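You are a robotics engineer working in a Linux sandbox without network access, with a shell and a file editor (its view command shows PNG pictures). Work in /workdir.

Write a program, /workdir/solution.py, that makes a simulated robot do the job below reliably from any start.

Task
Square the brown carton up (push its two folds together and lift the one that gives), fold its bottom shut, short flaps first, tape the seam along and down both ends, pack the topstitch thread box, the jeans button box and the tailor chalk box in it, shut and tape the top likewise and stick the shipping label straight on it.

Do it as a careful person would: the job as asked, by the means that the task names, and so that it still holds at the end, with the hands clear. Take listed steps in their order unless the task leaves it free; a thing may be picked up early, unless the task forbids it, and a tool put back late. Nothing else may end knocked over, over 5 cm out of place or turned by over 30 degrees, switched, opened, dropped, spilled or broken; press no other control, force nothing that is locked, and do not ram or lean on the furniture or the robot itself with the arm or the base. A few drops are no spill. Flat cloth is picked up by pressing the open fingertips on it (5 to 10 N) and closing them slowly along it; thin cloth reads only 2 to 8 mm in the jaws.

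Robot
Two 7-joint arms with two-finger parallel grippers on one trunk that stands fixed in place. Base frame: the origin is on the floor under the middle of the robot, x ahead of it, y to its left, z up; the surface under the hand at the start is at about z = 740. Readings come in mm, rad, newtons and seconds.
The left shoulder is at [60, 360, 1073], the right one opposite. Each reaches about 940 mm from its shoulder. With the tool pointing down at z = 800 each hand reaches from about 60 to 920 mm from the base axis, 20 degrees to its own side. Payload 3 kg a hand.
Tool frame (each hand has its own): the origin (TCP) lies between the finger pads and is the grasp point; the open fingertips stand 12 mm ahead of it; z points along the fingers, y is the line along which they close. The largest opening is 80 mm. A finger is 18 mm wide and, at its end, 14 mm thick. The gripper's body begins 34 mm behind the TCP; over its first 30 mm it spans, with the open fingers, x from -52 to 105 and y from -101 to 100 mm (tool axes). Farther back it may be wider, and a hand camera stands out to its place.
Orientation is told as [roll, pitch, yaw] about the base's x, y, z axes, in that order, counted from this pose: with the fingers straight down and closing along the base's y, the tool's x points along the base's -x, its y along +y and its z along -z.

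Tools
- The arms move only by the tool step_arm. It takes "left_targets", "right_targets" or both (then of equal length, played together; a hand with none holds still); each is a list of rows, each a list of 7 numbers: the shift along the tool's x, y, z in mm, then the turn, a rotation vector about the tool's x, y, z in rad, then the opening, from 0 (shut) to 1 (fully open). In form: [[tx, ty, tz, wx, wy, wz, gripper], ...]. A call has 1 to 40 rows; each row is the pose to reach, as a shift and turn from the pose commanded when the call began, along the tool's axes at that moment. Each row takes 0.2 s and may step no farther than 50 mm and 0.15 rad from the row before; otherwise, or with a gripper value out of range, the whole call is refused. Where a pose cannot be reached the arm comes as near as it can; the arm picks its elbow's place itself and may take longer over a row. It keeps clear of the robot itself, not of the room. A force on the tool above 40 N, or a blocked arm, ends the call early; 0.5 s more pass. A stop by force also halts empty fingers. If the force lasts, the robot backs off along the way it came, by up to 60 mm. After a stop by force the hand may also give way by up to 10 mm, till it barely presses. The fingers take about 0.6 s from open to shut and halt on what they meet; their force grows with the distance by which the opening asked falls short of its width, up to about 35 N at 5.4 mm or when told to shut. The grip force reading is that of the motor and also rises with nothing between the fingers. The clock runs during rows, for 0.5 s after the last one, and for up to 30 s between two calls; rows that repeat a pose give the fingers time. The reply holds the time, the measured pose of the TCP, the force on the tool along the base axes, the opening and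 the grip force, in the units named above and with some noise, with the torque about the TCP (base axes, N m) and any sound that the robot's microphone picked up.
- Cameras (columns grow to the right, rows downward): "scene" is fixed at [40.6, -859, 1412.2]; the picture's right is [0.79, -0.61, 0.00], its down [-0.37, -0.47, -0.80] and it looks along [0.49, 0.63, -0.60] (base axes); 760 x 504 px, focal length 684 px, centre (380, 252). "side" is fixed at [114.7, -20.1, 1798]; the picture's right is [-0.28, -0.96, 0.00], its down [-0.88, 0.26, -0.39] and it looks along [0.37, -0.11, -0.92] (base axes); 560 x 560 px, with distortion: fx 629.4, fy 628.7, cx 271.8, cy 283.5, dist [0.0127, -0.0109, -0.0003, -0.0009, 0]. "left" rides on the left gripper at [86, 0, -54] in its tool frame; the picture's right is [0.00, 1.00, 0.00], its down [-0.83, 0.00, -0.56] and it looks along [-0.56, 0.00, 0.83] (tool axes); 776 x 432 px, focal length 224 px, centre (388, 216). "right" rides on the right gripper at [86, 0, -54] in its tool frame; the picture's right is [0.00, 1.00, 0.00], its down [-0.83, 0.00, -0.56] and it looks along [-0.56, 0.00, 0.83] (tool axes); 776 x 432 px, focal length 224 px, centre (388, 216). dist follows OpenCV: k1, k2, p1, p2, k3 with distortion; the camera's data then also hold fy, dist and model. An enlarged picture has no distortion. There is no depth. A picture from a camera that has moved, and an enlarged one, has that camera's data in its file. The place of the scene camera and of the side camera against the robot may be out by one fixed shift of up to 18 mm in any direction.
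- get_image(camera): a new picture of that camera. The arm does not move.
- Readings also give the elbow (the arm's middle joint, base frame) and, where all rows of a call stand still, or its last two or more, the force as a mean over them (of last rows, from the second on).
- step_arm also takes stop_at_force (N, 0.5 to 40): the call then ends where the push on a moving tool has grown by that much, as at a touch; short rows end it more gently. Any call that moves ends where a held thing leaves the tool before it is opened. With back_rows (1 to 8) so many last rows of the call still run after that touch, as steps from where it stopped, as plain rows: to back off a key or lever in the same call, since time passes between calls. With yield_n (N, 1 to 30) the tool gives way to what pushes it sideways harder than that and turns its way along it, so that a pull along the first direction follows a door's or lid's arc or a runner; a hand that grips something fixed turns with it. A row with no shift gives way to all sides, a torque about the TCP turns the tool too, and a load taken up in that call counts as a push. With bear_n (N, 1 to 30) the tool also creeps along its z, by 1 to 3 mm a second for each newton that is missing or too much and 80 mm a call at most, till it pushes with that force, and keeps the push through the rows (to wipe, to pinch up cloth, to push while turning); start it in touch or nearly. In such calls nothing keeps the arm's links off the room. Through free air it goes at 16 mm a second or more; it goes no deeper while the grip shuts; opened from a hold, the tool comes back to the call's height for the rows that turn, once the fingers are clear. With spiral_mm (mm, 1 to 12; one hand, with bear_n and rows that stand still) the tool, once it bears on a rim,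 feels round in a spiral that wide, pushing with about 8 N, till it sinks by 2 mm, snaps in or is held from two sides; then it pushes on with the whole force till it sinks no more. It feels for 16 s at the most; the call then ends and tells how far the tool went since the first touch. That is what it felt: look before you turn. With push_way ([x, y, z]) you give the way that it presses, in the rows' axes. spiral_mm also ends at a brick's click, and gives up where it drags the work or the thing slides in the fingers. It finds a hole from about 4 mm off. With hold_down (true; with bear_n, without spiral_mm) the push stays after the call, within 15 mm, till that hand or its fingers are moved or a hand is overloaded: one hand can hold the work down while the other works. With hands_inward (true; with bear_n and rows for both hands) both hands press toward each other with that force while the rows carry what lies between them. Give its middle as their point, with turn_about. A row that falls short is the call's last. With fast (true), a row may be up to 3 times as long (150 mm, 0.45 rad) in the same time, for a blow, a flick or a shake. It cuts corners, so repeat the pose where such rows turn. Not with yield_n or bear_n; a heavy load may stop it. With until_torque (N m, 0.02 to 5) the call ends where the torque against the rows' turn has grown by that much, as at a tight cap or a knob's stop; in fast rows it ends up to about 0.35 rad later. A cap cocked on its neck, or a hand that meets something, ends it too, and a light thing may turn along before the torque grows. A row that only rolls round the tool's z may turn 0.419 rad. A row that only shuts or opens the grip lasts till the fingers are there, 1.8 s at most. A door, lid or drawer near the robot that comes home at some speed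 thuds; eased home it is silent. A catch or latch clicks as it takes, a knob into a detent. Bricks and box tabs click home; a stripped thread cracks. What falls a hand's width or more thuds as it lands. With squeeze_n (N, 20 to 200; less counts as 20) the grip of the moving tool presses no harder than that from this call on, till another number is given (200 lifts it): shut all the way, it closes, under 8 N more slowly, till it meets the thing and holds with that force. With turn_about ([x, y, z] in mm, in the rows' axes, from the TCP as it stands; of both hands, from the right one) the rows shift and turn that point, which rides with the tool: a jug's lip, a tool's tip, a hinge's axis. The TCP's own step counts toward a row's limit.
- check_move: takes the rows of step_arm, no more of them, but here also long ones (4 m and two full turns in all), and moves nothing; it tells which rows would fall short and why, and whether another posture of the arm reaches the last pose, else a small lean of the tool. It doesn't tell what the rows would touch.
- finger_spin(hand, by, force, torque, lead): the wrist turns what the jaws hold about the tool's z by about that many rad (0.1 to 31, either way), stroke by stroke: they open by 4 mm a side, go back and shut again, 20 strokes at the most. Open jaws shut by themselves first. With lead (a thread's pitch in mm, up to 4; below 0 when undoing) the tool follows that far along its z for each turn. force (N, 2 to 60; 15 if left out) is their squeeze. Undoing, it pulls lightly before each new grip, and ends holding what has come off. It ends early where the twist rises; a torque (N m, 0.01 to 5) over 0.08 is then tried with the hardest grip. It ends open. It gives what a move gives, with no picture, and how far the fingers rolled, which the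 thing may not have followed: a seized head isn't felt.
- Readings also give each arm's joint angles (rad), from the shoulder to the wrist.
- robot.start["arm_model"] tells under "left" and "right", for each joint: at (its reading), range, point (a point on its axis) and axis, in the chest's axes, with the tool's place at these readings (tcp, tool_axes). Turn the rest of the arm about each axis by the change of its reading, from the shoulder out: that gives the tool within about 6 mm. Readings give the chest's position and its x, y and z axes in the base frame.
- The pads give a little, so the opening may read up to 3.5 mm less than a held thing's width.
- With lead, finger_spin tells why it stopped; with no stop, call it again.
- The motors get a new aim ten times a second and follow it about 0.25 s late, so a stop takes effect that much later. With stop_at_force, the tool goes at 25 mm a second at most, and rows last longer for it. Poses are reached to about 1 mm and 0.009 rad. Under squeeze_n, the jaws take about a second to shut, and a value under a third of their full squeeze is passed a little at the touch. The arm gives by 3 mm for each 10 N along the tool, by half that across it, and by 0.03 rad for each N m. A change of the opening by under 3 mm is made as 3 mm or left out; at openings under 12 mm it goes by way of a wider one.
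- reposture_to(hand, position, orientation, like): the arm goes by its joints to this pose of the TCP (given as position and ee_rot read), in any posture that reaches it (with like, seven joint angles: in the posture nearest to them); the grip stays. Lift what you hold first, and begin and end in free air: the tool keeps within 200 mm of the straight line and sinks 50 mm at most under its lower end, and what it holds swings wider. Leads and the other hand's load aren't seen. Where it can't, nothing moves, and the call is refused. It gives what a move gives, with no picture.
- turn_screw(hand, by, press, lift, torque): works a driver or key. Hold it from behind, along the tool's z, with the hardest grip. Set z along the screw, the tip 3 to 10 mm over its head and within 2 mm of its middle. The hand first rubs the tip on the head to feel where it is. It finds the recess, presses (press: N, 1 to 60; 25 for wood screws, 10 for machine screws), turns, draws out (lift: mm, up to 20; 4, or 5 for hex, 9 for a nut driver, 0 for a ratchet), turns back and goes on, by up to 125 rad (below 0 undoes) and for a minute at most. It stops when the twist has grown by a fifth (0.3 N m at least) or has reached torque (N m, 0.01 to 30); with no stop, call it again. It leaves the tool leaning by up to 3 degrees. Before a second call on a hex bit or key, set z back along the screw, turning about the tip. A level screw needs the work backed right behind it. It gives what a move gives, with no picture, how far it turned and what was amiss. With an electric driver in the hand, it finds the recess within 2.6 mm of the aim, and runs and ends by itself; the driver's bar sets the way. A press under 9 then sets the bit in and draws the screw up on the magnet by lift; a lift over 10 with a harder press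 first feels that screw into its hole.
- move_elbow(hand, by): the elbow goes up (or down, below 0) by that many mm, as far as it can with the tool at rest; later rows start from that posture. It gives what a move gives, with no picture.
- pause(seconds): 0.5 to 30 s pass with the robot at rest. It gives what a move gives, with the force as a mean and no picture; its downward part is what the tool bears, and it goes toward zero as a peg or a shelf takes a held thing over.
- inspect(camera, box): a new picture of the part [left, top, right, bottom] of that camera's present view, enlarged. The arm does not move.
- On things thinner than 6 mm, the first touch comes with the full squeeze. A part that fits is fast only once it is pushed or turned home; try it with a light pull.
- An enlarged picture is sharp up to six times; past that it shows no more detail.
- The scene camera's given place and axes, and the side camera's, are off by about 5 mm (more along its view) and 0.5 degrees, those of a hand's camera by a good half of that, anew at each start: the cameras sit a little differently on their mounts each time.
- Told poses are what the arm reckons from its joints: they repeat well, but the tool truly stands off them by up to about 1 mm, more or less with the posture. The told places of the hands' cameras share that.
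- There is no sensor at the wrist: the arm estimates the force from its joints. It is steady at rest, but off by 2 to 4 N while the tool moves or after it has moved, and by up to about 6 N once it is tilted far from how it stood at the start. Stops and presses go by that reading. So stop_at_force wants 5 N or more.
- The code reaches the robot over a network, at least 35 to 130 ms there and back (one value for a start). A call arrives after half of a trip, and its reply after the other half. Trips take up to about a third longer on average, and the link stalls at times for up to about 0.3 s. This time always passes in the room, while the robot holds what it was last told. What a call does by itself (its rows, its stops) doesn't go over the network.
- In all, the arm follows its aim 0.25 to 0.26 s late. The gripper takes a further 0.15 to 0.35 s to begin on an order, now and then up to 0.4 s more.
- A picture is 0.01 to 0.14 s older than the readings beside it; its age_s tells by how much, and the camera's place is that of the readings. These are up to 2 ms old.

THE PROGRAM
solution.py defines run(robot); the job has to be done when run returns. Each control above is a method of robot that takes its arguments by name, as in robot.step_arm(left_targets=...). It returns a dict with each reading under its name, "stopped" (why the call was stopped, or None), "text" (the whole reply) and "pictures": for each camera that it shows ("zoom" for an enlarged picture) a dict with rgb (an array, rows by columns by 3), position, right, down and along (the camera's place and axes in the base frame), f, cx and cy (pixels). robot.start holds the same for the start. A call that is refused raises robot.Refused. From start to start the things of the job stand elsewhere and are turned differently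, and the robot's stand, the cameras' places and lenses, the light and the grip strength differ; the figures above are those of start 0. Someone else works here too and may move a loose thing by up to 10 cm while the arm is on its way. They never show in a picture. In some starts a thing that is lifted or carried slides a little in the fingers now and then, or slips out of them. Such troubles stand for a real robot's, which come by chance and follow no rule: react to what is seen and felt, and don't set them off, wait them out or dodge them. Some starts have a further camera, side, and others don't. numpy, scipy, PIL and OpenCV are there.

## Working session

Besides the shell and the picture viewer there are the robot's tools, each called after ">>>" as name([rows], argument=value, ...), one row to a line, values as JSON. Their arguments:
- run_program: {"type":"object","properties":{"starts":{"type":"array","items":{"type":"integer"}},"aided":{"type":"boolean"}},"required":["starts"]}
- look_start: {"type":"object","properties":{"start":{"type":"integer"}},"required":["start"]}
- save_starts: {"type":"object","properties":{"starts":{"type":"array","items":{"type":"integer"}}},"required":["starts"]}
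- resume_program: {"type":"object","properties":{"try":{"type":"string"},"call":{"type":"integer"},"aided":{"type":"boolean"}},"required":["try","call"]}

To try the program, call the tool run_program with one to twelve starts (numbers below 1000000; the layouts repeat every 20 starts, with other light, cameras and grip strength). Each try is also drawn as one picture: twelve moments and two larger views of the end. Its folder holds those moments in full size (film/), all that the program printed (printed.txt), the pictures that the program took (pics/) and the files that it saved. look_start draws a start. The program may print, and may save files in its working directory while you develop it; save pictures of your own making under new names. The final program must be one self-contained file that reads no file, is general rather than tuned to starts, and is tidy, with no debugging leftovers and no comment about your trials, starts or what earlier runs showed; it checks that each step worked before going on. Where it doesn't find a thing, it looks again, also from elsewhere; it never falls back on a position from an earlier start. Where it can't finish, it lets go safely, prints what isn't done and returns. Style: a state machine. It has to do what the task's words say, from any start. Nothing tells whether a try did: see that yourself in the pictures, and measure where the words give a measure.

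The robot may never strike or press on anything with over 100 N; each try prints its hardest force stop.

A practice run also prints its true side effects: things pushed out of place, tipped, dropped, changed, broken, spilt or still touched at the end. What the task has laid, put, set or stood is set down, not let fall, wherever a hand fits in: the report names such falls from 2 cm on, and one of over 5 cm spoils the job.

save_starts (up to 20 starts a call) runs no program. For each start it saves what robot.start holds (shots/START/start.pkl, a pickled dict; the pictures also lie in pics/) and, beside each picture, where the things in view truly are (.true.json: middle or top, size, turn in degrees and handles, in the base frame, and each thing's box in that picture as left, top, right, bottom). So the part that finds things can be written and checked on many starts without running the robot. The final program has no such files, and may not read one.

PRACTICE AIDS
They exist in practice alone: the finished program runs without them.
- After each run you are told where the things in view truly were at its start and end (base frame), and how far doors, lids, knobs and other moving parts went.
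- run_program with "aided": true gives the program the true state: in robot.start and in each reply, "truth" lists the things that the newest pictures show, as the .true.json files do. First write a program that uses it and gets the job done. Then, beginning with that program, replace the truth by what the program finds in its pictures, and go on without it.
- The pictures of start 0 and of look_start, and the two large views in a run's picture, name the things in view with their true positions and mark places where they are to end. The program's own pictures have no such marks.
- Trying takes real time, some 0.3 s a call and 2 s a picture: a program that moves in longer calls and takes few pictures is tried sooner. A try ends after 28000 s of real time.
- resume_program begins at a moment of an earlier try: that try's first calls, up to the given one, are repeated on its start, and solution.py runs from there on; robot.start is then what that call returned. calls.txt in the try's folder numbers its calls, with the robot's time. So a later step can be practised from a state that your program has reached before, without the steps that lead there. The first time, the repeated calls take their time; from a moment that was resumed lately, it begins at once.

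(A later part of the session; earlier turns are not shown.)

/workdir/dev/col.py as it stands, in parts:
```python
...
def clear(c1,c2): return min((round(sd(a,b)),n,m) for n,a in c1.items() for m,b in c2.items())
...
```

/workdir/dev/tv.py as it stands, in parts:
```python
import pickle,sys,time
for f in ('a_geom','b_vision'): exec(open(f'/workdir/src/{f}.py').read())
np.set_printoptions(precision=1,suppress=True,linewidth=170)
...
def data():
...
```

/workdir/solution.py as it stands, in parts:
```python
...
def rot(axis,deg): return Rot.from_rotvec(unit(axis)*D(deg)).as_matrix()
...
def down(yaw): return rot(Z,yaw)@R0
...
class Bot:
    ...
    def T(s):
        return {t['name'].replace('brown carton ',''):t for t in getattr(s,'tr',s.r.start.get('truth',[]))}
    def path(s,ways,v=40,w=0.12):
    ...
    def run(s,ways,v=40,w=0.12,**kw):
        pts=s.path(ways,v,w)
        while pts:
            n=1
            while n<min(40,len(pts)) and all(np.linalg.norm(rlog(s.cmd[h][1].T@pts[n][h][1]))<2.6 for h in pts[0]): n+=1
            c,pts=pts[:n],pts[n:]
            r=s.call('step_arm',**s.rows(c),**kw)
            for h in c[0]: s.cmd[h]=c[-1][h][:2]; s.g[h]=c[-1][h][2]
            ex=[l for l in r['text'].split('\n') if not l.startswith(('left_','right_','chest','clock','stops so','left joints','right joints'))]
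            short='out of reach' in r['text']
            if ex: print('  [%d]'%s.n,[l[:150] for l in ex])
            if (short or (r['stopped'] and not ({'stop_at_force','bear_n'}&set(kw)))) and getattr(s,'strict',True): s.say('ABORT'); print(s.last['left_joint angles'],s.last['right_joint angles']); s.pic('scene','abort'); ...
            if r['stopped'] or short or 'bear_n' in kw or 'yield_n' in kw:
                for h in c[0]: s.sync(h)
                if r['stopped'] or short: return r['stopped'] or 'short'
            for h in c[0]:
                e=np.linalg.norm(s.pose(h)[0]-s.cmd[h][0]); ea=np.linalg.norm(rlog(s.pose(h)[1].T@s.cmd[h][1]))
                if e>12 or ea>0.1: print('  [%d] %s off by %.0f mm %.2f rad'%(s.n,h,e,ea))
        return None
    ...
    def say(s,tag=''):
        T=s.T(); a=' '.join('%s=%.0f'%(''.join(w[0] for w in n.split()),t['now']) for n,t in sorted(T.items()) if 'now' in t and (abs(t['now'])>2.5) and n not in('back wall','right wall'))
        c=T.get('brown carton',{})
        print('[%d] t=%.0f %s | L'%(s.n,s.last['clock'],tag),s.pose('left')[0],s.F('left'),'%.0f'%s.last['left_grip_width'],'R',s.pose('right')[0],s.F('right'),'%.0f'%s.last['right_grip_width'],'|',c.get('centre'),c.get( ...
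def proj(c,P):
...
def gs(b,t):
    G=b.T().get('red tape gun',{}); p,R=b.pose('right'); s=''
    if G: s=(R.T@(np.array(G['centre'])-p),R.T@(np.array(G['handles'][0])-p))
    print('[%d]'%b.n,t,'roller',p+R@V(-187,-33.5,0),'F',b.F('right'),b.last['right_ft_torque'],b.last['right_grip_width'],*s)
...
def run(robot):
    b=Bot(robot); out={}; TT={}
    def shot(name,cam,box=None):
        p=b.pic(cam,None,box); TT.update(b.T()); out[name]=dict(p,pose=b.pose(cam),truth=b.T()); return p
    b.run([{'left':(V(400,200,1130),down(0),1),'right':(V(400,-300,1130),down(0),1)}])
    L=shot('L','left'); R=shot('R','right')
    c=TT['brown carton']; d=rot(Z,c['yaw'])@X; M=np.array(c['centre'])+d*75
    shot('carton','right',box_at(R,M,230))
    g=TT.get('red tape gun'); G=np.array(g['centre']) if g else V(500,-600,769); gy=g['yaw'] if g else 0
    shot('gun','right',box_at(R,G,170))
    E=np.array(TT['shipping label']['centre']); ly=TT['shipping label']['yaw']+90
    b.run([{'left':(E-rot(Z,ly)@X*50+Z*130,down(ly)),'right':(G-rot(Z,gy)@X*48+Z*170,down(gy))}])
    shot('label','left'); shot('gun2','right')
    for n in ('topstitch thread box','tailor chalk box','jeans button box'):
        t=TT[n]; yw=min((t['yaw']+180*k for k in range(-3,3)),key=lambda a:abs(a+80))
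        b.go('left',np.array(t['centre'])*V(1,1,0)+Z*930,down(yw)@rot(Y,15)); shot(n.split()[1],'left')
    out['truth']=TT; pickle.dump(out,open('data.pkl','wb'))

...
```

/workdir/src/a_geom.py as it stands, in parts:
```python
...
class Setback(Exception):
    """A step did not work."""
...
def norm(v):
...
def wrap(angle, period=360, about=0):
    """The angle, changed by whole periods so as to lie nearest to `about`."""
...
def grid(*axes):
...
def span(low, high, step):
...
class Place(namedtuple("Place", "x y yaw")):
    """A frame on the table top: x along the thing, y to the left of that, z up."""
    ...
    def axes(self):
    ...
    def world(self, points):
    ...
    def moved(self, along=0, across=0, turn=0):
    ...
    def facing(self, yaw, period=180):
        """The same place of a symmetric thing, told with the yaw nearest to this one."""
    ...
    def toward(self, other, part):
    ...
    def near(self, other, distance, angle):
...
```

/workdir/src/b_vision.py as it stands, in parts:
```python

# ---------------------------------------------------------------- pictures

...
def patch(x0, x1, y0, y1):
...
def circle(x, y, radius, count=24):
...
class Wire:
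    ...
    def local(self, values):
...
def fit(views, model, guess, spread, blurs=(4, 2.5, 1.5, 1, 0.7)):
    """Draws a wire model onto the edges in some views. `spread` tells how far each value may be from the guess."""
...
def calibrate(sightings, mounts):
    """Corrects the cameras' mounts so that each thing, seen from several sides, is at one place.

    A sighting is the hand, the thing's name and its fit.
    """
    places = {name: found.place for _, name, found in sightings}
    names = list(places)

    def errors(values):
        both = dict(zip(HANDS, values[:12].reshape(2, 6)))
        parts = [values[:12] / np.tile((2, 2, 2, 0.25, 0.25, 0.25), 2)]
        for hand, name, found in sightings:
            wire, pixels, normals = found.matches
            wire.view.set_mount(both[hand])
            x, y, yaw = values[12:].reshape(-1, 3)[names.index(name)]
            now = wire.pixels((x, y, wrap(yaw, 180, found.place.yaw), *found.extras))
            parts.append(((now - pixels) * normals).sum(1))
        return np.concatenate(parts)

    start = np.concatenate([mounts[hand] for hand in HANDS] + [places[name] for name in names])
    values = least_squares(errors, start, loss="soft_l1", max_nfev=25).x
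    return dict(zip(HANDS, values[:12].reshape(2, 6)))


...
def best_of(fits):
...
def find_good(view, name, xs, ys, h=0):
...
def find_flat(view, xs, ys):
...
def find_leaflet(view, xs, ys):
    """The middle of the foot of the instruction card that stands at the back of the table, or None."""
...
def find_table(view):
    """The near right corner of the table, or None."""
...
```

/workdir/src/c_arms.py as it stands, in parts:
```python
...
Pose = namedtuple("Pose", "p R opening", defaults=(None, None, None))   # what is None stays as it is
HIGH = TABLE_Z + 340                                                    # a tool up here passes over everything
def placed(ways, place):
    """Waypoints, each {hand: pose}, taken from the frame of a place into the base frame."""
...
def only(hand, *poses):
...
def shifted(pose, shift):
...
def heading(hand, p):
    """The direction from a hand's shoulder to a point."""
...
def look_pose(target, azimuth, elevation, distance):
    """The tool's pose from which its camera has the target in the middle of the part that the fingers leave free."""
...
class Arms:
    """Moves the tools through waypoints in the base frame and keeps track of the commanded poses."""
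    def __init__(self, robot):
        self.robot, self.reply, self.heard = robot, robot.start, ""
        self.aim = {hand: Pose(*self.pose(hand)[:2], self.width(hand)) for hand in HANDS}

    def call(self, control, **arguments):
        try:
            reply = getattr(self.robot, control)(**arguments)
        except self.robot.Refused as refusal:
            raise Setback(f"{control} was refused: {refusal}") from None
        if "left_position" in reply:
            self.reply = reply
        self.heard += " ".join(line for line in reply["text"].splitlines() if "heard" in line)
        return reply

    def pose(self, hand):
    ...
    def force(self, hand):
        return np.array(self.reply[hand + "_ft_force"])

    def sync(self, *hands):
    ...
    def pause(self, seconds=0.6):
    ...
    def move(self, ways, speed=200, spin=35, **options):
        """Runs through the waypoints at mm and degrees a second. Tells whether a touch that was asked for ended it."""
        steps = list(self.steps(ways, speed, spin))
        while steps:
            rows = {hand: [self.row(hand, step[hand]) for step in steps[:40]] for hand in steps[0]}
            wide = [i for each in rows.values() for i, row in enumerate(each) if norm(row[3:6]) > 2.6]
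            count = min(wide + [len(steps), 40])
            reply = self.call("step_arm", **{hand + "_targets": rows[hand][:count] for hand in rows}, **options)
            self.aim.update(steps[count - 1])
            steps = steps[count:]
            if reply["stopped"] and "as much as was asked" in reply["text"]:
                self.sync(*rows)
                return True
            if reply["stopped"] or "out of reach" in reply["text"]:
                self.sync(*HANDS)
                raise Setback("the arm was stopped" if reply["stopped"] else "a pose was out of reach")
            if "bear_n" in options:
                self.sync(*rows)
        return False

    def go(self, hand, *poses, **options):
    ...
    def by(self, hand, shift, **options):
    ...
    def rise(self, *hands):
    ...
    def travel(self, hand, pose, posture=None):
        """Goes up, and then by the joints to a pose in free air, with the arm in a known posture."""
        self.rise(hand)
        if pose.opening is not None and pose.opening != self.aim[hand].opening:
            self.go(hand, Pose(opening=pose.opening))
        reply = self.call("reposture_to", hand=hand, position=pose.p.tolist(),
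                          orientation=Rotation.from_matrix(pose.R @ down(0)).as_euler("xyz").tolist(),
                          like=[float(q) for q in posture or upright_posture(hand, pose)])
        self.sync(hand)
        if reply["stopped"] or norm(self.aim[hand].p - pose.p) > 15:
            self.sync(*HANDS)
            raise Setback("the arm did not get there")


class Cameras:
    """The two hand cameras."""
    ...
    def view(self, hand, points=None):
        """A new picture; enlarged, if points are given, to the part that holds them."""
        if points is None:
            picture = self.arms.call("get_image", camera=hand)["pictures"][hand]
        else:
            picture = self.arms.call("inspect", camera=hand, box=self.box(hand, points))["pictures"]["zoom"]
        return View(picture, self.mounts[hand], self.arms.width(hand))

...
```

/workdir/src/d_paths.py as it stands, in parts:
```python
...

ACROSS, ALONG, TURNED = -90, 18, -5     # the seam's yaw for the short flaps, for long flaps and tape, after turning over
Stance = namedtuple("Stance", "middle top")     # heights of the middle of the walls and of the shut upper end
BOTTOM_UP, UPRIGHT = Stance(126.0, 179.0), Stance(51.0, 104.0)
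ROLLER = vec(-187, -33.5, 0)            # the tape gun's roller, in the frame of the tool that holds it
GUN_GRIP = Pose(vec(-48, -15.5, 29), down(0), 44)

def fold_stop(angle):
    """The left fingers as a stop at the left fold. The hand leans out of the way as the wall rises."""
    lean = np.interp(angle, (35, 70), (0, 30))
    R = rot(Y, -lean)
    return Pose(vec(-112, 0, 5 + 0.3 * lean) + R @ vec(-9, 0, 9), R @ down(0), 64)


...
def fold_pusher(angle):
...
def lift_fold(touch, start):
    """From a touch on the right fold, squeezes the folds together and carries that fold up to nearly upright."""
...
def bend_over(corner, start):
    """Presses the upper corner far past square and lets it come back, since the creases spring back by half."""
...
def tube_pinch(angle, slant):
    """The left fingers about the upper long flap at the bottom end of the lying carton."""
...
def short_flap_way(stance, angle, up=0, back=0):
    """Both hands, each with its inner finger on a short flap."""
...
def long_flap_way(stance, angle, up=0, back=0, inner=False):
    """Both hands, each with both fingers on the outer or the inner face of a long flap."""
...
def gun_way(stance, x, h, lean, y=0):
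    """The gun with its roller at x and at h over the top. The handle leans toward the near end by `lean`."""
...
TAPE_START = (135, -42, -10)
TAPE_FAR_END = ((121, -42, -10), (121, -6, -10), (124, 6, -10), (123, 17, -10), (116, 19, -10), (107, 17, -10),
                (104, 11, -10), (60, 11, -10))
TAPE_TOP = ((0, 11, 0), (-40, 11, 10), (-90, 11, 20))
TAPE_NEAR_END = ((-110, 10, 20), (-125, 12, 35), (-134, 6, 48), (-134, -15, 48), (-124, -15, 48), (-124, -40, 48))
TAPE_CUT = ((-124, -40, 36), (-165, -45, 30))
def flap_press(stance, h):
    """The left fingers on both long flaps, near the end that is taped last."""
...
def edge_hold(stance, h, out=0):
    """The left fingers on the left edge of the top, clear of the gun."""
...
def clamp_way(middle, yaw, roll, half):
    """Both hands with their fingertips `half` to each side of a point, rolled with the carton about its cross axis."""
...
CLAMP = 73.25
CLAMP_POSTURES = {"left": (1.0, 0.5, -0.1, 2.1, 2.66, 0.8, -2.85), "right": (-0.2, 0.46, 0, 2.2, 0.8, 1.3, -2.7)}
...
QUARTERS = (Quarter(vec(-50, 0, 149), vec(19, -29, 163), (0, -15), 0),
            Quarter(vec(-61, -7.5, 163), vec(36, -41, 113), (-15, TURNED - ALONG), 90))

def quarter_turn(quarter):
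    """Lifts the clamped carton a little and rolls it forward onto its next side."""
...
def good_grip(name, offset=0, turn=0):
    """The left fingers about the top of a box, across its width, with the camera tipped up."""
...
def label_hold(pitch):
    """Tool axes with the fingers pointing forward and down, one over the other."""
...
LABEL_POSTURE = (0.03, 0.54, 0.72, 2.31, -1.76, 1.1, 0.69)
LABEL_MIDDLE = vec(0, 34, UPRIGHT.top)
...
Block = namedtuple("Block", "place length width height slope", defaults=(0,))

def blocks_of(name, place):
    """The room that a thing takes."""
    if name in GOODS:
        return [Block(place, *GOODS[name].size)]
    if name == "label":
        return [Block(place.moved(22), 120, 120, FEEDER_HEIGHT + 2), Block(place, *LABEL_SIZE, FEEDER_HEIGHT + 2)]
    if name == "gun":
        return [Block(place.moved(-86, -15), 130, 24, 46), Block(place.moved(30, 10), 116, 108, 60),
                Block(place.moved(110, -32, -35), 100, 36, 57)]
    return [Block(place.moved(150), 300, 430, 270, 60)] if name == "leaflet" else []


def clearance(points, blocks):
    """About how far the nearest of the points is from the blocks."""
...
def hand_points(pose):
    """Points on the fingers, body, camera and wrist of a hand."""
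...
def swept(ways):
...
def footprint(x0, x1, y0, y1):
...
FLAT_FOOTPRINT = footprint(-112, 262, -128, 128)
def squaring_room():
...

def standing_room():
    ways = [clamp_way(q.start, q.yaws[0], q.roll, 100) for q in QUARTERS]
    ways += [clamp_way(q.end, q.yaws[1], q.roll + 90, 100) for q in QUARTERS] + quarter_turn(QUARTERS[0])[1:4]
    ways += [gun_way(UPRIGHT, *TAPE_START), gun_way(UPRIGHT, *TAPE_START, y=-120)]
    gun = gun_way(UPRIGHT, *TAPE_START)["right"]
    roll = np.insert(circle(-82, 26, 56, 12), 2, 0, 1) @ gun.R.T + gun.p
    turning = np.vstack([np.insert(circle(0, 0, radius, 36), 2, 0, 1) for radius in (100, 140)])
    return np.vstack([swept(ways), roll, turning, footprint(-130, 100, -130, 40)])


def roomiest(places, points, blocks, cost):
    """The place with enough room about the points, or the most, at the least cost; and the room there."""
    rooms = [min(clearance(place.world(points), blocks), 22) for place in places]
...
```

```bash
cd /workdir/src; python3 - <<'E'
s=open('d_paths.py').read()
a=s.index('def standing_room'); b=s.index('def roomiest')
s=s[:a]+'''def taping_room(stance):
    guns = [gun_way(stance, *TAPE_START), gun_way(stance, *TAPE_START, y=-100), gun_way(stance, *TAPE_NEAR_END[2]),
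            gun_way(stance, *TAPE_CUT[-1])]
    outline_of_gun = np.insert(np.vstack([circle(-82, 26, 56, 12), patch(104, 104, -11, 11)]), 2, 0, 1)
    points = [swept(guns)] + [outline_of_gun @ way["right"].R.T + way["right"].p for way in guns]
    points += [np.insert(circle(0, 0, radius, 36), 2, 0, 1) for radius in (100, 140)]
    if stance == BOTTOM_UP:
        ways = [clamp_way(q.start, q.yaws[0], q.roll, 100) for q in QUARTERS] + quarter_turn(QUARTERS[0])[1:4]
        ways += [clamp_way(q.end, q.yaws[1], q.roll + 90, 100) for q in QUARTERS]
        points += [swept(ways), footprint(-130, 100, -130, 40)]
    return np.vstack(points)


def wrist_room(pose):
    """How far the left wrist is from the axis of the right shoulder."""
    return norm((pose.p - 210 * pose.R[:, 2])[:2] - (60, -360))


'''+s[b:]
s=s.replace('''

def blocks_of''','''RIGHT_SHOULDER = Block(Place(60, -360, 0), 116, 260, 390)


def blocks_of''',1)
s=s.replace('''ACROSS, ALONG, TURNED = -90, 18, -5     # the seam's yaw for the short flaps, for long flaps and tape, after turning over''','''ACROSS, ALONG = -90, 18                 # the seam's yaw for the short flaps; for the long flaps and the tape''').replace('(-15, TURNED - ALONG)','(-15, -23)')
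s=s.replace('''def fold_stop(angle):''','''def flat_press(across):
    """Both hands on the flat carton, to each side of its middle on a line at this yaw."""
    return {hand: Pose(vec(75, 0, 24) + 95 * SIDE[hand] * (rot(Z, across) @ X),
                       down(across + 90 + 90 * SIDE[hand]) @ rot(Y, -10), 40) for hand in HANDS}


def fold_stop(angle):''')
open('d_paths.py','w').write(s)
E
cat > e_job.py <<'E'


# ---------------------------------------------------------------- the job

Carton = namedtuple("Carton", "place skew short long")      # flap angles: at -x and +x, at -y and +y; inward counts up
FINDERS = {"gun": find_gun, "label": find_label, "flat": find_flat,
           **{name: lambda view, xs, ys, name=name: find_good(view, name, xs, ys) for name in GOODS}}
# Where the cameras look from: the hand, the point on the table from its near right corner, and the azimuth.
STATIONS = (("left", (250, 920), 0), ("right", (250, 330), 0), ("left", (260, 830), -110), ("right", (230, 600), 100),
            ("left", (330, 700), -30), ("right", (330, 450), 45))


def around(place, radius):
    return (place.x - radius, place.x + radius), (place.y - radius, place.y + radius)


def corners(xs, ys, hs=(0, 80)):
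    return grid(xs, ys, np.add(hs, TABLE_Z))


class Job:
    """A state machine. Each state looks, does one step and names the next state; most come back to check their work."""

    def __init__(self, robot):
        self.arms = Arms(robot)
        self.cameras = Cameras(self.arms)
        self.table = self.gun_home = self.gun_park = self.squaring_place = self.work_place = None
        self.things = {}                # the last known places of what lies on the table
        self.held = {}                  # for a hand: the thing in it, and where it can be put down
        self.stance, self.taped, self.packed = BOTTOM_UP, False, []
        self.carton_place, self.last_look = None, None

    def run(self):
        state, visits = "survey", {}
        while state != "done":
            key = (state, self.stance, len(self.packed))
            visits[key] = visits.get(key, 0) + 1
            if visits[key] > 7:
                print(f"Not done: the step '{state}' kept failing, and the steps after it are left out.")
                break
            try:
                state = getattr(self, state)()
            except Setback as reason:
                print(f"{state}: {reason}")
                self.let_go()
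        self.let_go()

    def let_go(self):
        """Puts down what the hands hold and takes them clear."""
        for step in (self.back_off, self.put_down, lambda: self.arms.rise(*HANDS)):
            try:
                step()
            except Setback as reason:
                print(f"letting go: {reason}")

    def back_off(self):
        self.arms.sync(*HANDS)
        for hand in HANDS:
            p, R, opening = self.arms.aim[hand]
            if p[2] < HIGH - 30 and hand not in self.held:
                self.arms.grip(hand, max(opening, min(80, self.arms.width(hand) + 14)))
                self.arms.go(hand, Pose(p - 50 * R[:, 2] + 15 * Z), speed=60)

    def put_down(self):
        for hand, (name, place) in list(self.held.items()):
            self.arms.rise(hand)
            if name == "gun":
                self.put_gun(place)
            elif name in GOODS:
                self.set_good(name, place, 0)

    # ------------------------------------------------------------ looking

    def blocks(self, *left_out):
        return [block for name, place in self.things.items() if name not in left_out for block in blocks_of(name, place)]

    def view_from(self, hand, point, azimuth):
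        """Goes to a station. Gives its view and the part of the table that this covers."""
        target = self.table.moved(*point)
        self.arms.travel(hand, look_pose(target.world((0, 0, 0)), azimuth, 72, 460))
        xs, ys = around(target, 330)
        xs = (self.table.x - 60, xs[1])
        ys = (max(ys[0], self.table.y - 30), min(ys[1], self.table.y + TABLE_WIDTH + 30))
        return self.cameras.view(hand, corners(xs, ys, [0])), xs, ys

    def stand_aside(self, hand):
        self.arms.travel(hand, look_pose(vec(480, 420 * SIDE[hand] - 130, TABLE_Z), 0, 72, 460))

    def search(self, name):
        """Looks for a thing all over the table."""
        for hand in HANDS:
            self.stand_aside(hand)
        for hand, point, azimuth in STATIONS:
            found = FINDERS[name](*self.view_from(hand, point, azimuth))
            self.stand_aside(hand)
            if found:
                self.things[name] = found.place
                return found.place
        raise Setback(f"the {name} is nowhere to be seen")

    def close_look(self, name, hand, hover):
        """Brings a hand over a thing, to the pose that `hover` gives for its place, till it is seen to be there."""
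        for _ in range(4):
            place = self.things[name]
            self.arms.travel(hand, hover(place))
            xs, ys = around(place, 200)
            found = FINDERS[name](self.cameras.view(hand), xs, ys)
            self.things[name] = found.place.facing(place.yaw, 180 if name in GOODS else 360) if found else self.search(name)
            if found and self.things[name].near(place, 15, 8):
                return self.things[name]
        raise Setback(f"the {name} does not stay where it was seen")

    def both_views(self, middle, radius, height):
        """Views of a thing on the table from its near left and its near right."""
        points = corners(*around(middle, radius), (0, height))
        for hand in HANDS:
            self.arms.travel(hand, look_pose(middle.world((0, 0, height / 2)), -60 * SIDE[hand], 55, 500 - height / 4))
        return [self.cameras.view(hand, points) for hand in HANDS]

    def remembered(self, look):
        """The result of a look, which is taken anew only if an arm has moved since."""
        if self.last_look is None or self.last_look[:2] != (look, self.arms.moves):
            result = look()
            self.last_look = (look, self.arms.moves, result)
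        return self.last_look[2]

    def see_flat(self):
        middle = self.things["flat"].moved(75)
        views = self.both_views(middle, 260, 0)
        found = best_of(find_flat(view, *around(middle, 330)) for view in views)
        self.things["flat"] = fit(views, flat_model, found.place, (5, 5, 3)).place if found else self.search("flat")
        return self.things["flat"]

    def see_tube(self):
        """The place of the lying carton and the angle at which its short walls stand."""
        views = self.both_views(self.things["flat"].moved(30), 200, 160)
        found = self.find_tube(views)
        self.things["flat"] = found[0]
        return found

    def see_carton(self):
        views = self.both_views(self.carton_place, 170, self.stance.top + FLAP)
        carton = self.find_carton(views)
        self.carton_place = carton.place
        return carton

    # ------------------------------------------------------------ states: getting ready

    def survey(self):
        self.stand_aside("left")
        for x, y in ((400, -330), (470, -420), (360, -250)):
            if self.table is None:
                self.arms.travel("right", look_pose(vec(x, y, TABLE_Z), 0, 76, 480))
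                self.table = find_table(self.cameras.view("right"))
        if self.table is None:
            raise Setback("the edges of the table are not to be seen")
        sightings = []
        for count, (hand, point, azimuth) in enumerate(STATIONS):
            if count >= 4 and {name for _, name, _ in sightings} == set(FINDERS):
                break
            if count >= 2:
                self.stand_aside(HANDS[hand == "left"])
            view, xs, ys = self.view_from(hand, point, azimuth)
            sightings += [(hand, name, found) for name, find in FINDERS.items() if (found := find(view, xs, ys))]
            if "leaflet" not in self.things and hand == "right":
                leaflet = find_leaflet(self.cameras.view(hand), (self.table.x + 280, self.table.x + 640),
                                       (self.table.y + 50, self.table.y + TABLE_WIDTH - 50))
                self.things.update({"leaflet": leaflet} if leaflet else {})
        best = {name: found.place for _, name, found in sorted(sightings, key=lambda s: s[2].score * s[2].matches[0].share)}
        if set(best) != set(FINDERS):
            raise Setback(f"not found: {', '.join(set(FINDERS) - set(best))}")
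        sightings = [(hand, name, found) for hand, name, found in sightings if found.place.distance(best[name]) < 20]
        self.cameras.mounts, places = calibrate(sightings, self.cameras.mounts)
        self.things.update(places)
        return "park_gun"

    def park_gun(self):
        """The gun lies too near the carton for the right hand to work; it waits at the end of the table."""
        places = [Place(self.table.x + x, max(self.table.y + y, -790), 5) for x, y in grid(span(180, 330, 15), (105, 125))]
        outline_of_gun = np.vstack([footprint(-155, 155, -65, 65), hand_points(GUN_GRIP)])
        self.gun_park, _ = roomiest(places, outline_of_gun, self.blocks("gun"),
                                    lambda place: 0.05 * place.distance(Place(500, -800, 0)))
        self.take_gun()
        self.put_gun(self.gun_park)
        return "place_flat"

    def take_gun(self):
        def hover(place):
            return placed(only("right", shifted(GUN_GRIP, 140 * Z)), place)[0]["right"]

        place = self.close_look("gun", "right", lambda place: hover(place)._replace(opening=80))
        self.gun_home = self.gun_home or place
        self.arms.move(placed(only("right", shifted(GUN_GRIP, 50 * Z)), place))
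        if self.arms.move(placed(only("right", GUN_GRIP), place), stop_at_force=10):
            raise Setback("the fingers came down on something")
        if not 18 < self.arms.grip("right", 0, squeeze_n=200) < 26:
            raise Setback("the fingers missed the handle of the gun")
        self.held["right"] = ("gun", place)
        self.arms.by("right", 45 * Z, speed=100)

    def put_gun(self, place):
        grip = GUN_GRIP._replace(opening=None)
        height = self.arms.aim["right"].p[2] - TABLE_Z - grip.p[2]
        self.arms.move(placed(only("right", shifted(grip, height * Z), shifted(grip, 15 * Z)), place), speed=150, spin=23)
        self.arms.move(placed(only("right", shifted(grip, -5 * Z)), place), speed=25, stop_at_force=6)
        self.arms.grip("right", GUN_GRIP.opening)
        del self.held["right"]
        self.things["gun"] = place
        self.arms.rise("right")

    # ------------------------------------------------------------ states: setting the carton up

    def fit_for_squaring(self, place):
        on_table = place.world(grid((-110, 260), [-50], [0]))[:, 0].min() > self.table.x + 25
        pinch = placed(only("left", tube_pinch(90, 35)), place)[0]["left"]
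        return on_table and wrist_room(pinch) > 230 and 400 < place.x < 630 and place.y < -95 and abs(place.yaw + 90) < 21

    def place_flat(self):
        flat, room = self.remembered(self.see_flat), squaring_room()
        if self.fit_for_squaring(flat) and clearance(flat.world(room), self.blocks()) > 9:
            return "square_up"
        places = list(filter(self.fit_for_squaring,
                             map(Place._make, grid(span(420, 610, 10), span(-300, -110, 10), span(-105, -75, 5)))))

        def cost(place):
            return 0.05 * place.distance(Place(485, -190, 0)) + 0.15 * abs(place.yaw + 90) + 0.01 * place.distance(flat)

        goal, gap = roomiest(places, room, self.blocks(), cost)
        if gap < 14:
            goal, _ = roomiest(places, room, self.blocks(*GOODS), cost)
            self.clear_goods(goal.world(room))
        if flat.near(goal, 6, 2):
            return "square_up"
        self.drag_flat(flat, goal.facing(flat.yaw, 360))
        return "place_flat"

    def drag_flat(self, start, goal):
        """Presses on the flat carton with both hands and slides it, by way of a place where it has room to turn."""
        start, goal = start.moved(75), goal.moved(75)
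        points = np.vstack([FLAT_FOOTPRINT, swept([flat_press(180)])]) - 75 * X

        def merit(via):
            route = [a.toward(b, part) for a, b in ((start, via), (via, goal)) for part in (0.25, 0.5, 0.75, 1)]
            gap = min(clearance(place.world(points), self.blocks()) for place in route)
            return min(gap, 15) - 0.05 * (via.distance(start) + via.distance(goal)) - 0.01 * via.distance(middle)

        middle = start.toward(goal, 0.5)
        vias = [Place(middle.x + x, middle.y + y, middle.yaw) for x, y in grid(span(-100, 100, 20), span(-100, 100, 20))]
        route = [start, max((via for via in vias if via.x > self.table.x + 60), key=merit), goal]
        for places in ([route] if abs(goal.yaw - start.yaw) < 55 else [route[:2], route[1:]]):
            press = flat_press(90 - (places[0].yaw + places[-1].yaw) / 2)

            def at(place, up):
                return placed([{hand: shifted(pose, up * Z) for hand, pose in press.items()}], place.moved(-75))

            self.arms.move(at(places[0], 150) + at(places[0], 10))
            self.arms.move(at(places[0], 0) * 6, speed=50, bear_n=8)
            depth = np.mean([self.arms.aim[hand].p[2] for hand in HANDS]) - TABLE_Z - 24
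            ways = [way for a, b in zip(places, places[1:]) for part in (0.25, 0.5, 0.75, 1)
                    for way in at(a.toward(b, part), depth)]
            self.arms.move(ways, speed=50, spin=14, bear_n=8)
            self.arms.move(at(places[-1], 150))
            self.things["flat"] = places[-1].moved(-75)

    def square_up(self):
        place, angle = self.remembered(self.see_tube)
        if angle > 85:
            return "stand_up"
        stop, pusher = fold_stop(angle), fold_pusher(angle)
        self.arms.move(placed([{"left": shifted(stop, vec(-14 - angle, 0, 150)), "right": shifted(pusher, vec(16, 0, 150))},
                               {"left": shifted(stop, vec(-5 - angle / 3, 0, 25)), "right": shifted(pusher, vec(9, 0, 25))}], place))
        if self.arms.move(placed([{"left": shifted(stop, -5 * X), "right": shifted(pusher, 9 * X)}], place), stop_at_force=10):
            raise Setback("the fingers came down on something")
        self.arms.move(placed(only("left", stop), place))
        if not self.arms.move(placed(only("right", shifted(pusher, -16 * X)), place), speed=10, stop_at_force=6):
            raise Setback("the folds were not felt")
        self.arms.move(placed(lift_fold(place.local(self.arms.aim["right"].p), angle), place), speed=20, spin=14)
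        self.arms.by("left", place.axes @ vec(-25, 0, 30), speed=25)
        self.arms.by("left", place.axes @ vec(-130, 0, 230))
        self.arms.move(placed(bend_over(place.local(self.arms.aim["right"].p), 87), place), speed=28)
        self.arms.by("right", place.axes @ vec(40, 0, 40), speed=25)
        return "square_up"

    def choose_work_place(self):
        """Where the standing carton has room for being turned, taped and, bottom up, turned over."""
        yaws = [ALONG] if self.stance == BOTTOM_UP else [ALONG, ALONG + 9, ALONG + 18]
        places = [place for place in map(Place._make, grid(span(430, 610, 10), span(-340, -210, 10), yaws))
                  if place.x > self.table.x + 125]
        blocks = self.blocks() + [RIGHT_SHOULDER]
        if self.stance == UPRIGHT:
            gun_and_hand = self.gun_home.world(np.vstack([footprint(-155, 155, -65, 65), hand_points(GUN_GRIP)]))
            places = [place for place in places
                      if clearance(gun_and_hand, [Block(place, LENGTH + 5, WIDTH + 5, UPRIGHT.top)]) > 12] or places
        room = taping_room(self.stance)
        self.work_place, _ = roomiest(places, room, blocks,
                                      lambda place: 0.08 * place.distance(Place(490, -272, 0)) + 0.3 * (place.yaw - ALONG))

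    def stand_up(self):
        """Takes the open carton by a bottom flap and stands it on its top flaps."""
        self.choose_work_place()
        place, angle = self.remembered(self.see_tube)
        if angle <= 85:
            return "square_up"
        pinches = [placed(only("left", tube_pinch(angle, slant)), place)[0]["left"] for slant in (15, 25, 35)]
        pinch = next((pose for pose in pinches if wrist_room(pose) > 240), pinches[-1])
        self.stand_aside("right")
        self.arms.go("left", shifted(pinch, 140 * Z - 50 * pinch.R[:, 2]), shifted(pinch, -45 * pinch.R[:, 2]))
        self.arms.go("left", pinch, speed=50)
        if not 1 < self.arms.grip("left", 0, squeeze_n=200) < 7:
            raise Setback("the fingers missed the flap")
        goal = self.work_place._replace(yaw=ACROSS)
        middle = vec(WIDTH / 2 * cos(angle), 0, 1 + WIDTH / 2 * sin(angle))
        arm, R = place.local(pinch.p) - middle, place.axes.T @ pinch.R
        poses = []
        for part, pitch, h in ((0, 0, 103), (0.1, 15, 135), (0.3, 30, 165), (0.6, 60, 178), (0.8, 90, 170), (1, 90, 170),
                               (1, 90, 136)):
            there = place.moved(middle[0]).toward(goal, part)
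            poses.append(Pose(there.world(h * Z + rot(X, -pitch) @ arm), there.axes @ rot(X, -pitch) @ R))
        self.arms.go("left", *poses, speed=80, spin=23)
        self.arms.by("left", -22 * Z, speed=25, stop_at_force=5)
        self.arms.grip("left", 40)
        self.carton_place = goal
        del self.things["flat"]
        return "short_flaps"

    # ------------------------------------------------------------ states: shutting and taping an end

    def bring(self, carton, goal):
        """Takes the standing carton by a flap and brings it to the goal."""
        if carton.short[0] < 25:
            out, distance, hinge, angle, yaw = -X, LENGTH / 2, SHORT_HINGE, carton.short[0], -90
        else:
            out, distance, hinge, angle, yaw = Y, WIDTH / 2, LONG_HINGE, carton.long[1], 0
        pinch = Pose(out * distance + Z * (self.stance.middle + hinge + 61), down(yaw), 0)
        wide = shifted(pinch, (14 * min(0, sin(angle))) * Z - 36 * sin(angle) * out)._replace(opening=40 + abs(angle))
        self.stand_aside("right")
        self.arms.move(placed(only("left", shifted(wide, 100 * Z), shifted(wide, 30 * Z)), carton.place))
        self.arms.move(placed(only("left", wide), carton.place), speed=80)
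        self.arms.move(placed(only("left", Pose((wide.p + 2 * pinch.p) / 3, None, 24), pinch), carton.place), speed=25)
        if not 1 < self.arms.grip("left", 0, squeeze_n=200) < 7:
            raise Setback("the fingers missed the flap")
        lift = 14 * Z * (self.stance == BOTTOM_UP)
        self.arms.by("left", lift, speed=40)
        self.arms.move([way for part in np.linspace(0, 1, 7)[1:]
                        for way in placed(only("left", shifted(pinch, lift)), carton.place.toward(goal, part))],
                       speed=75, spin=18)
        if lift.any():
            self.arms.by("left", -lift - 5 * Z, speed=25, stop_at_force=5)
        self.arms.grip("left", 44)
        self.carton_place = goal

    def seen_at(self, goal, distance, angle):
        """The carton if it stands at the goal; otherwise it is brought there."""
        carton = self.remembered(self.see_carton)
        if carton.place.near(goal, distance, angle):
            return carton
        self.bring(carton, goal)
        return None

    def short_flaps(self):
        """Both are bent far past flat, so that they spring back to flat and no farther."""
        if min(self.remembered(self.see_carton).short) > 86:
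            return "long_flaps"
        carton = self.seen_at(self.work_place._replace(yaw=ACROSS), 40, 14)
        if carton:
            start = min(carton.short)
            ways = [short_flap_way(self.stance, start, 100, 30), short_flap_way(self.stance, start, 0, 12)]
            self.arms.move(placed(ways, carton.place))
            ways = [short_flap_way(self.stance, angle) for angle in span(start, 167, 11)]
            self.arms.move(placed(ways, carton.place), speed=40)
            ways = [short_flap_way(self.stance, angle) for angle in span(167, 75, 13)]
            self.arms.move(placed(ways + [short_flap_way(self.stance, 75, 120, 40)], carton.place), speed=70)
        return "short_flaps"

    def long_flaps(self):
        if min(self.remembered(self.see_carton).long) > 35:
            return "tape"
        carton = self.seen_at(self.work_place, 15, 5)
        if carton:
            start = min(carton.long) - 3
            ways = [long_flap_way(self.stance, start, 110, 40), long_flap_way(self.stance, start, 0, 12 - 0.4 * min(0, start))]
            self.arms.move(placed(ways, carton.place))
            self.arms.move(placed([long_flap_way(self.stance, angle) for angle in span(start, 97, 11)], carton.place), speed=35)
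            ways = [long_flap_way(self.stance, angle) for angle in span(97, 20, 20)]
            self.arms.move(placed(ways + [long_flap_way(self.stance, 20, 80, 40)], carton.place), speed=75)
        return "long_flaps"

    def tape(self):
        carton = self.remembered(self.see_carton)
        if self.taped and min(carton.long) > 84:
            return "turn_over" if self.stance == BOTTOM_UP else "label"
        if min(carton.long) <= 35:
            return "long_flaps"
        self.taped = False
        self.take_gun()
        self.arms.by("right", 170 * Z, speed=125)
        self.run_tape(carton.place)
        self.put_gun(self.gun_park if self.stance == BOTTOM_UP else self.gun_home)
        return "tape"

    def run_tape(self, place):
        arms, stance, fix = self.arms, self.stance, np.zeros(3)

        def gun(*stops):
            return placed([{"right": shifted(gun_way(stance, *stop)["right"], fix)} for stop in stops], place)

        def left(*poses):
            return placed(only("left", *poses), place)

        def roller():
            p, R, _ = arms.pose("right")
            return place.local(p + R @ ROLLER)

        arms.move(gun((90, 60, -10, -170)), speed=125, spin=23)
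        arms.move(gun((90, 28 - stance.top, -10, -170)), speed=125)
        arms.pause()
        if not arms.move(gun((90, -stance.top, -10, -170)), speed=10, stop_at_force=5):
            raise Setback("the roller did not feel the table")
        self.note("table touch", roller(), arms.force("right"))
        arms.move(gun((90, 60, -10, -170)), speed=125)
        arms.move(left(flap_press(stance, 110), flap_press(stance, 50)))
        arms.move(left(flap_press(stance, 6)), speed=30)
        arms.move(left(flap_press(stance, -5)), speed=15)
        arms.move(gun((140, 60, -10, -150), (140, 40, -10), TAPE_START), speed=100)
        arms.pause()
        self.note("start", roller(), arms.force("right"), arms.force("left"))
        arms.heard = ""
        arms.move(gun(TAPE_FAR_END[0]), speed=10)
        self.note("wall", roller(), arms.force("right"), arms.force("left"))
        arms.move(gun(*TAPE_FAR_END[1:]), speed=20)
        self.note("top", roller(), arms.force("right"), arms.force("left"))
        arms.by("left", 40 * Z, speed=50)
        arms.move(left(shifted(flap_press(stance, 55), 170 * Y), edge_hold(stance, 70, 110)))
        arms.move(gun(*TAPE_TOP), speed=30, spin=11)
        self.note("near", roller(), arms.force("right"))
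        arms.move(left(edge_hold(stance, 60, 30), edge_hold(stance, 8)), speed=80)
        arms.move(left(edge_hold(stance, -11)), speed=15)
        arms.move(gun(*TAPE_NEAR_END), speed=20, spin=14)
        self.note("down", roller(), arms.force("right"), arms.force("left"))
        arms.move(gun(*TAPE_CUT), speed=20, spin=9)
        self.taped = "rip" in arms.heard and "snap" in arms.heard
        arms.move([{**left(edge_hold(stance, 30))[0], **gun((-165, 40, 30))[0]}], speed=75)
        arms.move([{**left(edge_hold(stance, 110, 120))[0], **gun((-60, 80, 10, -150))[0]}], speed=150)

    # ------------------------------------------------------------ states: turning over and packing

    def turn_over(self):
        place = self.remembered(self.see_carton).place
        first = placed([clamp_way(QUARTERS[0].start + 130 * Z, 0, 0, 140)], place)[0]
        for hand in HANDS:
            self.arms.travel(hand, first[hand], CLAMP_POSTURES[hand])
        for quarter in QUARTERS:
            def before(half):
                return placed([clamp_way(quarter.start, quarter.yaws[0], quarter.roll, half)], place)

            def after(half):
                return placed([clamp_way(quarter.end - Z, quarter.yaws[1], quarter.roll + 90, half)], place)

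            self.arms.move(before(97), speed=110)
            self.arms.move(before(CLAMP), speed=25)
            self.note("clamp", self.arms.force("left"), self.arms.force("right"))
            self.arms.move(placed(quarter_turn(quarter), place), speed=70, spin=20)
            self.note("rolled", self.arms.force("left"), self.arms.force("right"))
            self.arms.move(after(CLAMP) + after(97), speed=28)
        last = QUARTERS[-1]
        self.arms.move(placed([clamp_way(last.end + 190 * Z, last.yaws[1], 180, 180)], place))
        self.carton_place = place.moved(*last.end[:2], last.yaws[1]).moved(-50)
        self.stance, self.taped = UPRIGHT, False
        self.choose_work_place()
        return "flare"

    def flare(self):
        """The long flaps are bent outward to make room for the hand that packs."""
        carton = self.remembered(self.see_carton)
        if max(carton.long) < -28:
            return "pack"
        start = max(carton.long) + 12
        self.arms.move(placed([long_flap_way(UPRIGHT, start, up, inner=True) for up in (130, 50)], carton.place))
        self.arms.move(placed([long_flap_way(UPRIGHT, start, inner=True)], carton.place), speed=75)
        self.arms.move(placed([long_flap_way(UPRIGHT, a, inner=True) for a in span(start, -75, 11)], carton.place), speed=32)
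        ways = [long_flap_way(UPRIGHT, a, inner=True) for a in span(-75, -20, 14)]
        self.arms.move(placed(ways + [long_flap_way(UPRIGHT, -20, 80, inner=True)], carton.place), speed=70)
        return "flare"

    def pack(self):
        """The boxes go one on another in the middle, where the short flaps pass them."""
        waiting = [name for name in GOODS if name not in self.packed]
        if not waiting:
            return "short_flaps"
        carton = self.seen_at(self.work_place._replace(yaw=ACROSS), 40, 14)
        if not carton:
            return "pack"
        name = waiting[0]
        self.stand_aside("right")
        place, offset = self.grip_good(name)
        floor = 4 + sum(GOODS[other].size[2] for other in self.packed)
        self.set_good(name, carton.place.moved(turn=-90).moved(-offset * 0), floor, offset)
        self.packed.append(name)
        del self.things[name]
        return "pack"

    def best_grip(self, name, place):
        """The yaw and offset of the grip on a box that has the most room, and that room."""
        blocks = self.blocks(name) + ([Block(self.carton_place, 240, 260, 180)] if self.carton_place else [])
        way = heading("left", place.world((0, 0, 0)))
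        options = []
        for turn, offset in product((0, 180), (0, -8, 8, -16, 16)):
            there = place.moved(turn=turn).facing(way - 43, 360)
            if abs(there.yaw - way + 43) < 145:
                gap = clearance(there.world(hand_points(good_grip(name, offset))), blocks)
                options.append((min(gap, 12) - 0.2 * abs(offset) - 0.01 * abs(there.yaw + 110), there, offset, gap))
        return max(options)[1:]

    def grip_good(self, name):
        def hover(place):
            there = self.best_grip(name, place)[0]
            return placed(only("left", shifted(good_grip(name), 150 * Z)._replace(opening=80)), there)[0]["left"]

        place, offset, gap = self.best_grip(name, self.close_look(name, "left", hover))
        if gap < 4:
            self.slide_good(name, np.empty((0, 3)))
            raise Setback(f"the {name} had to be slid free first")
        grip = good_grip(name, offset)
        self.arms.move(placed(only("left", shifted(grip, 100 * Z), shifted(grip, 25 * Z)), place))
        if self.arms.move(placed(only("left", grip), place), stop_at_force=8):
            raise Setback("the fingers came down on something")
        if abs(self.arms.grip("left", 0, squeeze_n=20) - GOODS[name].size[1] + 1) > 4:
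            raise Setback(f"the fingers missed the {name}")
        self.held["left"] = (name, place)
        self.arms.by("left", 200 * Z, speed=125)
        return place, offset

    def set_good(self, name, place, floor, offset=0):
        grip = shifted(good_grip(name, offset), floor * Z)._replace(opening=None)
        over = placed(only("left", shifted(grip, (205 - floor) * Z)), place)[0]["left"]
        start = self.held["left"][1]
        halfway = Pose((self.arms.aim["left"].p + over.p) / 2, down((start.yaw + place.yaw) / 2) @ rot(Y, 15))
        self.arms.go("left", halfway, over, speed=150, spin=28)
        self.arms.move(placed(only("left", shifted(grip, 15 * Z)), place), speed=75)
        self.arms.move(placed(only("left", shifted(grip, -6 * Z)), place), speed=15, stop_at_force=5)
        self.note("set", name, place.local(self.arms.pose("left").p) - grip.p, self.arms.width("left"))
        self.arms.grip("left", GOODS[name].size[1] + 16)
        del self.held["left"]
        self.arms.by("left", 210 * Z, speed=125)

    def clear_goods(self, room):
        for name in GOODS:
            if name in self.things and clearance(room, blocks_of(name, self.things[name])) < 12:
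                self.slide_good(name, room)

    def slide_good(self, name, room):
        """Presses on the top of a box and slides it out of the room, to where it can be gripped."""
        length, width, height = GOODS[name].size
        place, blocks = self.things[name], self.blocks(name)
        body = footprint(-length / 2, length / 2, -width / 2, width / 2)
        presses = [Pose(vec(0, 0, height + 12), down(turn), 24) for turn in (0, 90, 180, 270)]
        way = heading("left", place.world((0, 0, 0)))
        options = []
        for x, y in grid(span(-120, 120, 20), span(-120, 120, 20)):
            goal = Place(place.x + x, place.y + y, place.yaw)
            if self.table.x + 70 < goal.x < 640 and goal.y < self.table.y + TABLE_WIDTH - 70:
                route = [place.toward(goal, part) for part in (0.3, 0.6, 1)]
                gaps = (min(clearance(there.world(body), blocks) for there in route) + 5, self.best_grip(name, goal)[2],
                        clearance(room, blocks_of(name, goal)) - 8 if len(room) else 100)
                options.append((min(*gaps, 12) - 0.02 * np.hypot(x, y), goal))
        goal = max(options)[1]
        press = max((pose for turn, pose in zip((0, 90, 180, 270), presses) if abs(wrap(place.yaw + turn - way + 43)) < 145),
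                    key=lambda pose: min(clearance(there.world(hand_points(pose)), blocks) for there in (place, goal)))
        self.arms.travel("left", placed(only("left", shifted(press, 150 * Z)), place)[0]["left"])
        self.arms.move(placed(only("left", shifted(press, 5 * Z)), place))
        self.arms.move(placed(only("left", press), place) * 6, speed=25, bear_n=7)
        self.arms.by("left", vec(goal.x - place.x, goal.y - place.y, 0), speed=40, bear_n=7)
        self.arms.by("left", 100 * Z)
        self.things[name] = goal

    # ------------------------------------------------------------ states: the label

    def label(self):
        carton = self.remembered(self.see_carton)
        self.stand_aside("right")
        place = self.close_look("label", "left", lambda place: look_pose(place.world((0, 0, FEEDER_HEIGHT)), place.yaw, 72, 220))
        R = label_hold(42)
        under = Pose(vec(12 - LABEL_SIZE[0] / 2, 0, FEEDER_HEIGHT) - 12 * R[:, 2], R, 26)
        self.arms.travel("left", placed(only("left", shifted(under, vec(-50, 0, 120))), place)[0]["left"], LABEL_POSTURE)
        self.arms.move(placed(only("left", shifted(under, -40 * X)), place), speed=100)
        self.arms.move(placed(only("left", under), place), speed=40)
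        ways = only("left", shifted(under, 8 * Z), shifted(under, vec(2, 0, 11))._replace(opening=14),
                    shifted(under, vec(5, 0, 16))._replace(opening=0))
        self.arms.move(placed(ways, place), speed=15, squeeze_n=200)
        self.arms.grip("left", 0)
        self.arms.by("left", place.axes @ vec(6, 0, 44), speed=20)
        self.arms.by("left", 110 * Z, speed=50)
        R = label_hold(46)
        ways = only("left", *(Pose(LABEL_MIDDLE + (x + 6, 0, h), R) for x, h in ((-7, 140), (-7, 93), (-25, 72), (-40, 48), (-45, 30))))
        self.arms.move(placed(ways[:1], carton.place), speed=100, spin=17)
        self.arms.move(placed(ways[1:], carton.place), speed=25)
        self.arms.grip("left", 16)
        self.arms.move(placed(only("left", *(Pose(LABEL_MIDDLE + (x + 6, 0, h)) for x, h in ((-60, 34), (-80, 45)))), carton.place), speed=18)
        self.arms.by("left", 80 * Z)
        return "press_label"

    def press_label(self):
        carton = self.remembered(self.see_carton)
        self.stand_aside("right")
        spots = [Pose(LABEL_MIDDLE + (x, 0, 12), down(0), 36) for x in (0, 40, -40)]
        self.arms.move(placed(only("left", shifted(spots[0], 80 * Z)), carton.place))
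        for spot in spots:
            self.arms.move(placed(only("left", shifted(spot, 8 * Z)), carton.place), speed=100)
            self.arms.move(placed(only("left", shifted(spot, -8 * Z)), carton.place), speed=15, stop_at_force=8)
            self.arms.by("left", 12 * Z)
        self.remembered(self.see_carton)
        return "done"

    def note(self, *words):
        pass


def run(robot):
    Job(robot).run()
E
python3 - <<'E'
s=open('/workdir/src/c_arms.py').read()
s=s.replace('self.robot, self.reply, self.heard = robot, robot.start, ""','self.robot, self.reply, self.heard, self.moves = robot, robot.start, "", 0')
s=s.replace('''        self.heard +=''','''        self.moves += control in ("step_arm", "reposture_to")
        self.heard +=''')
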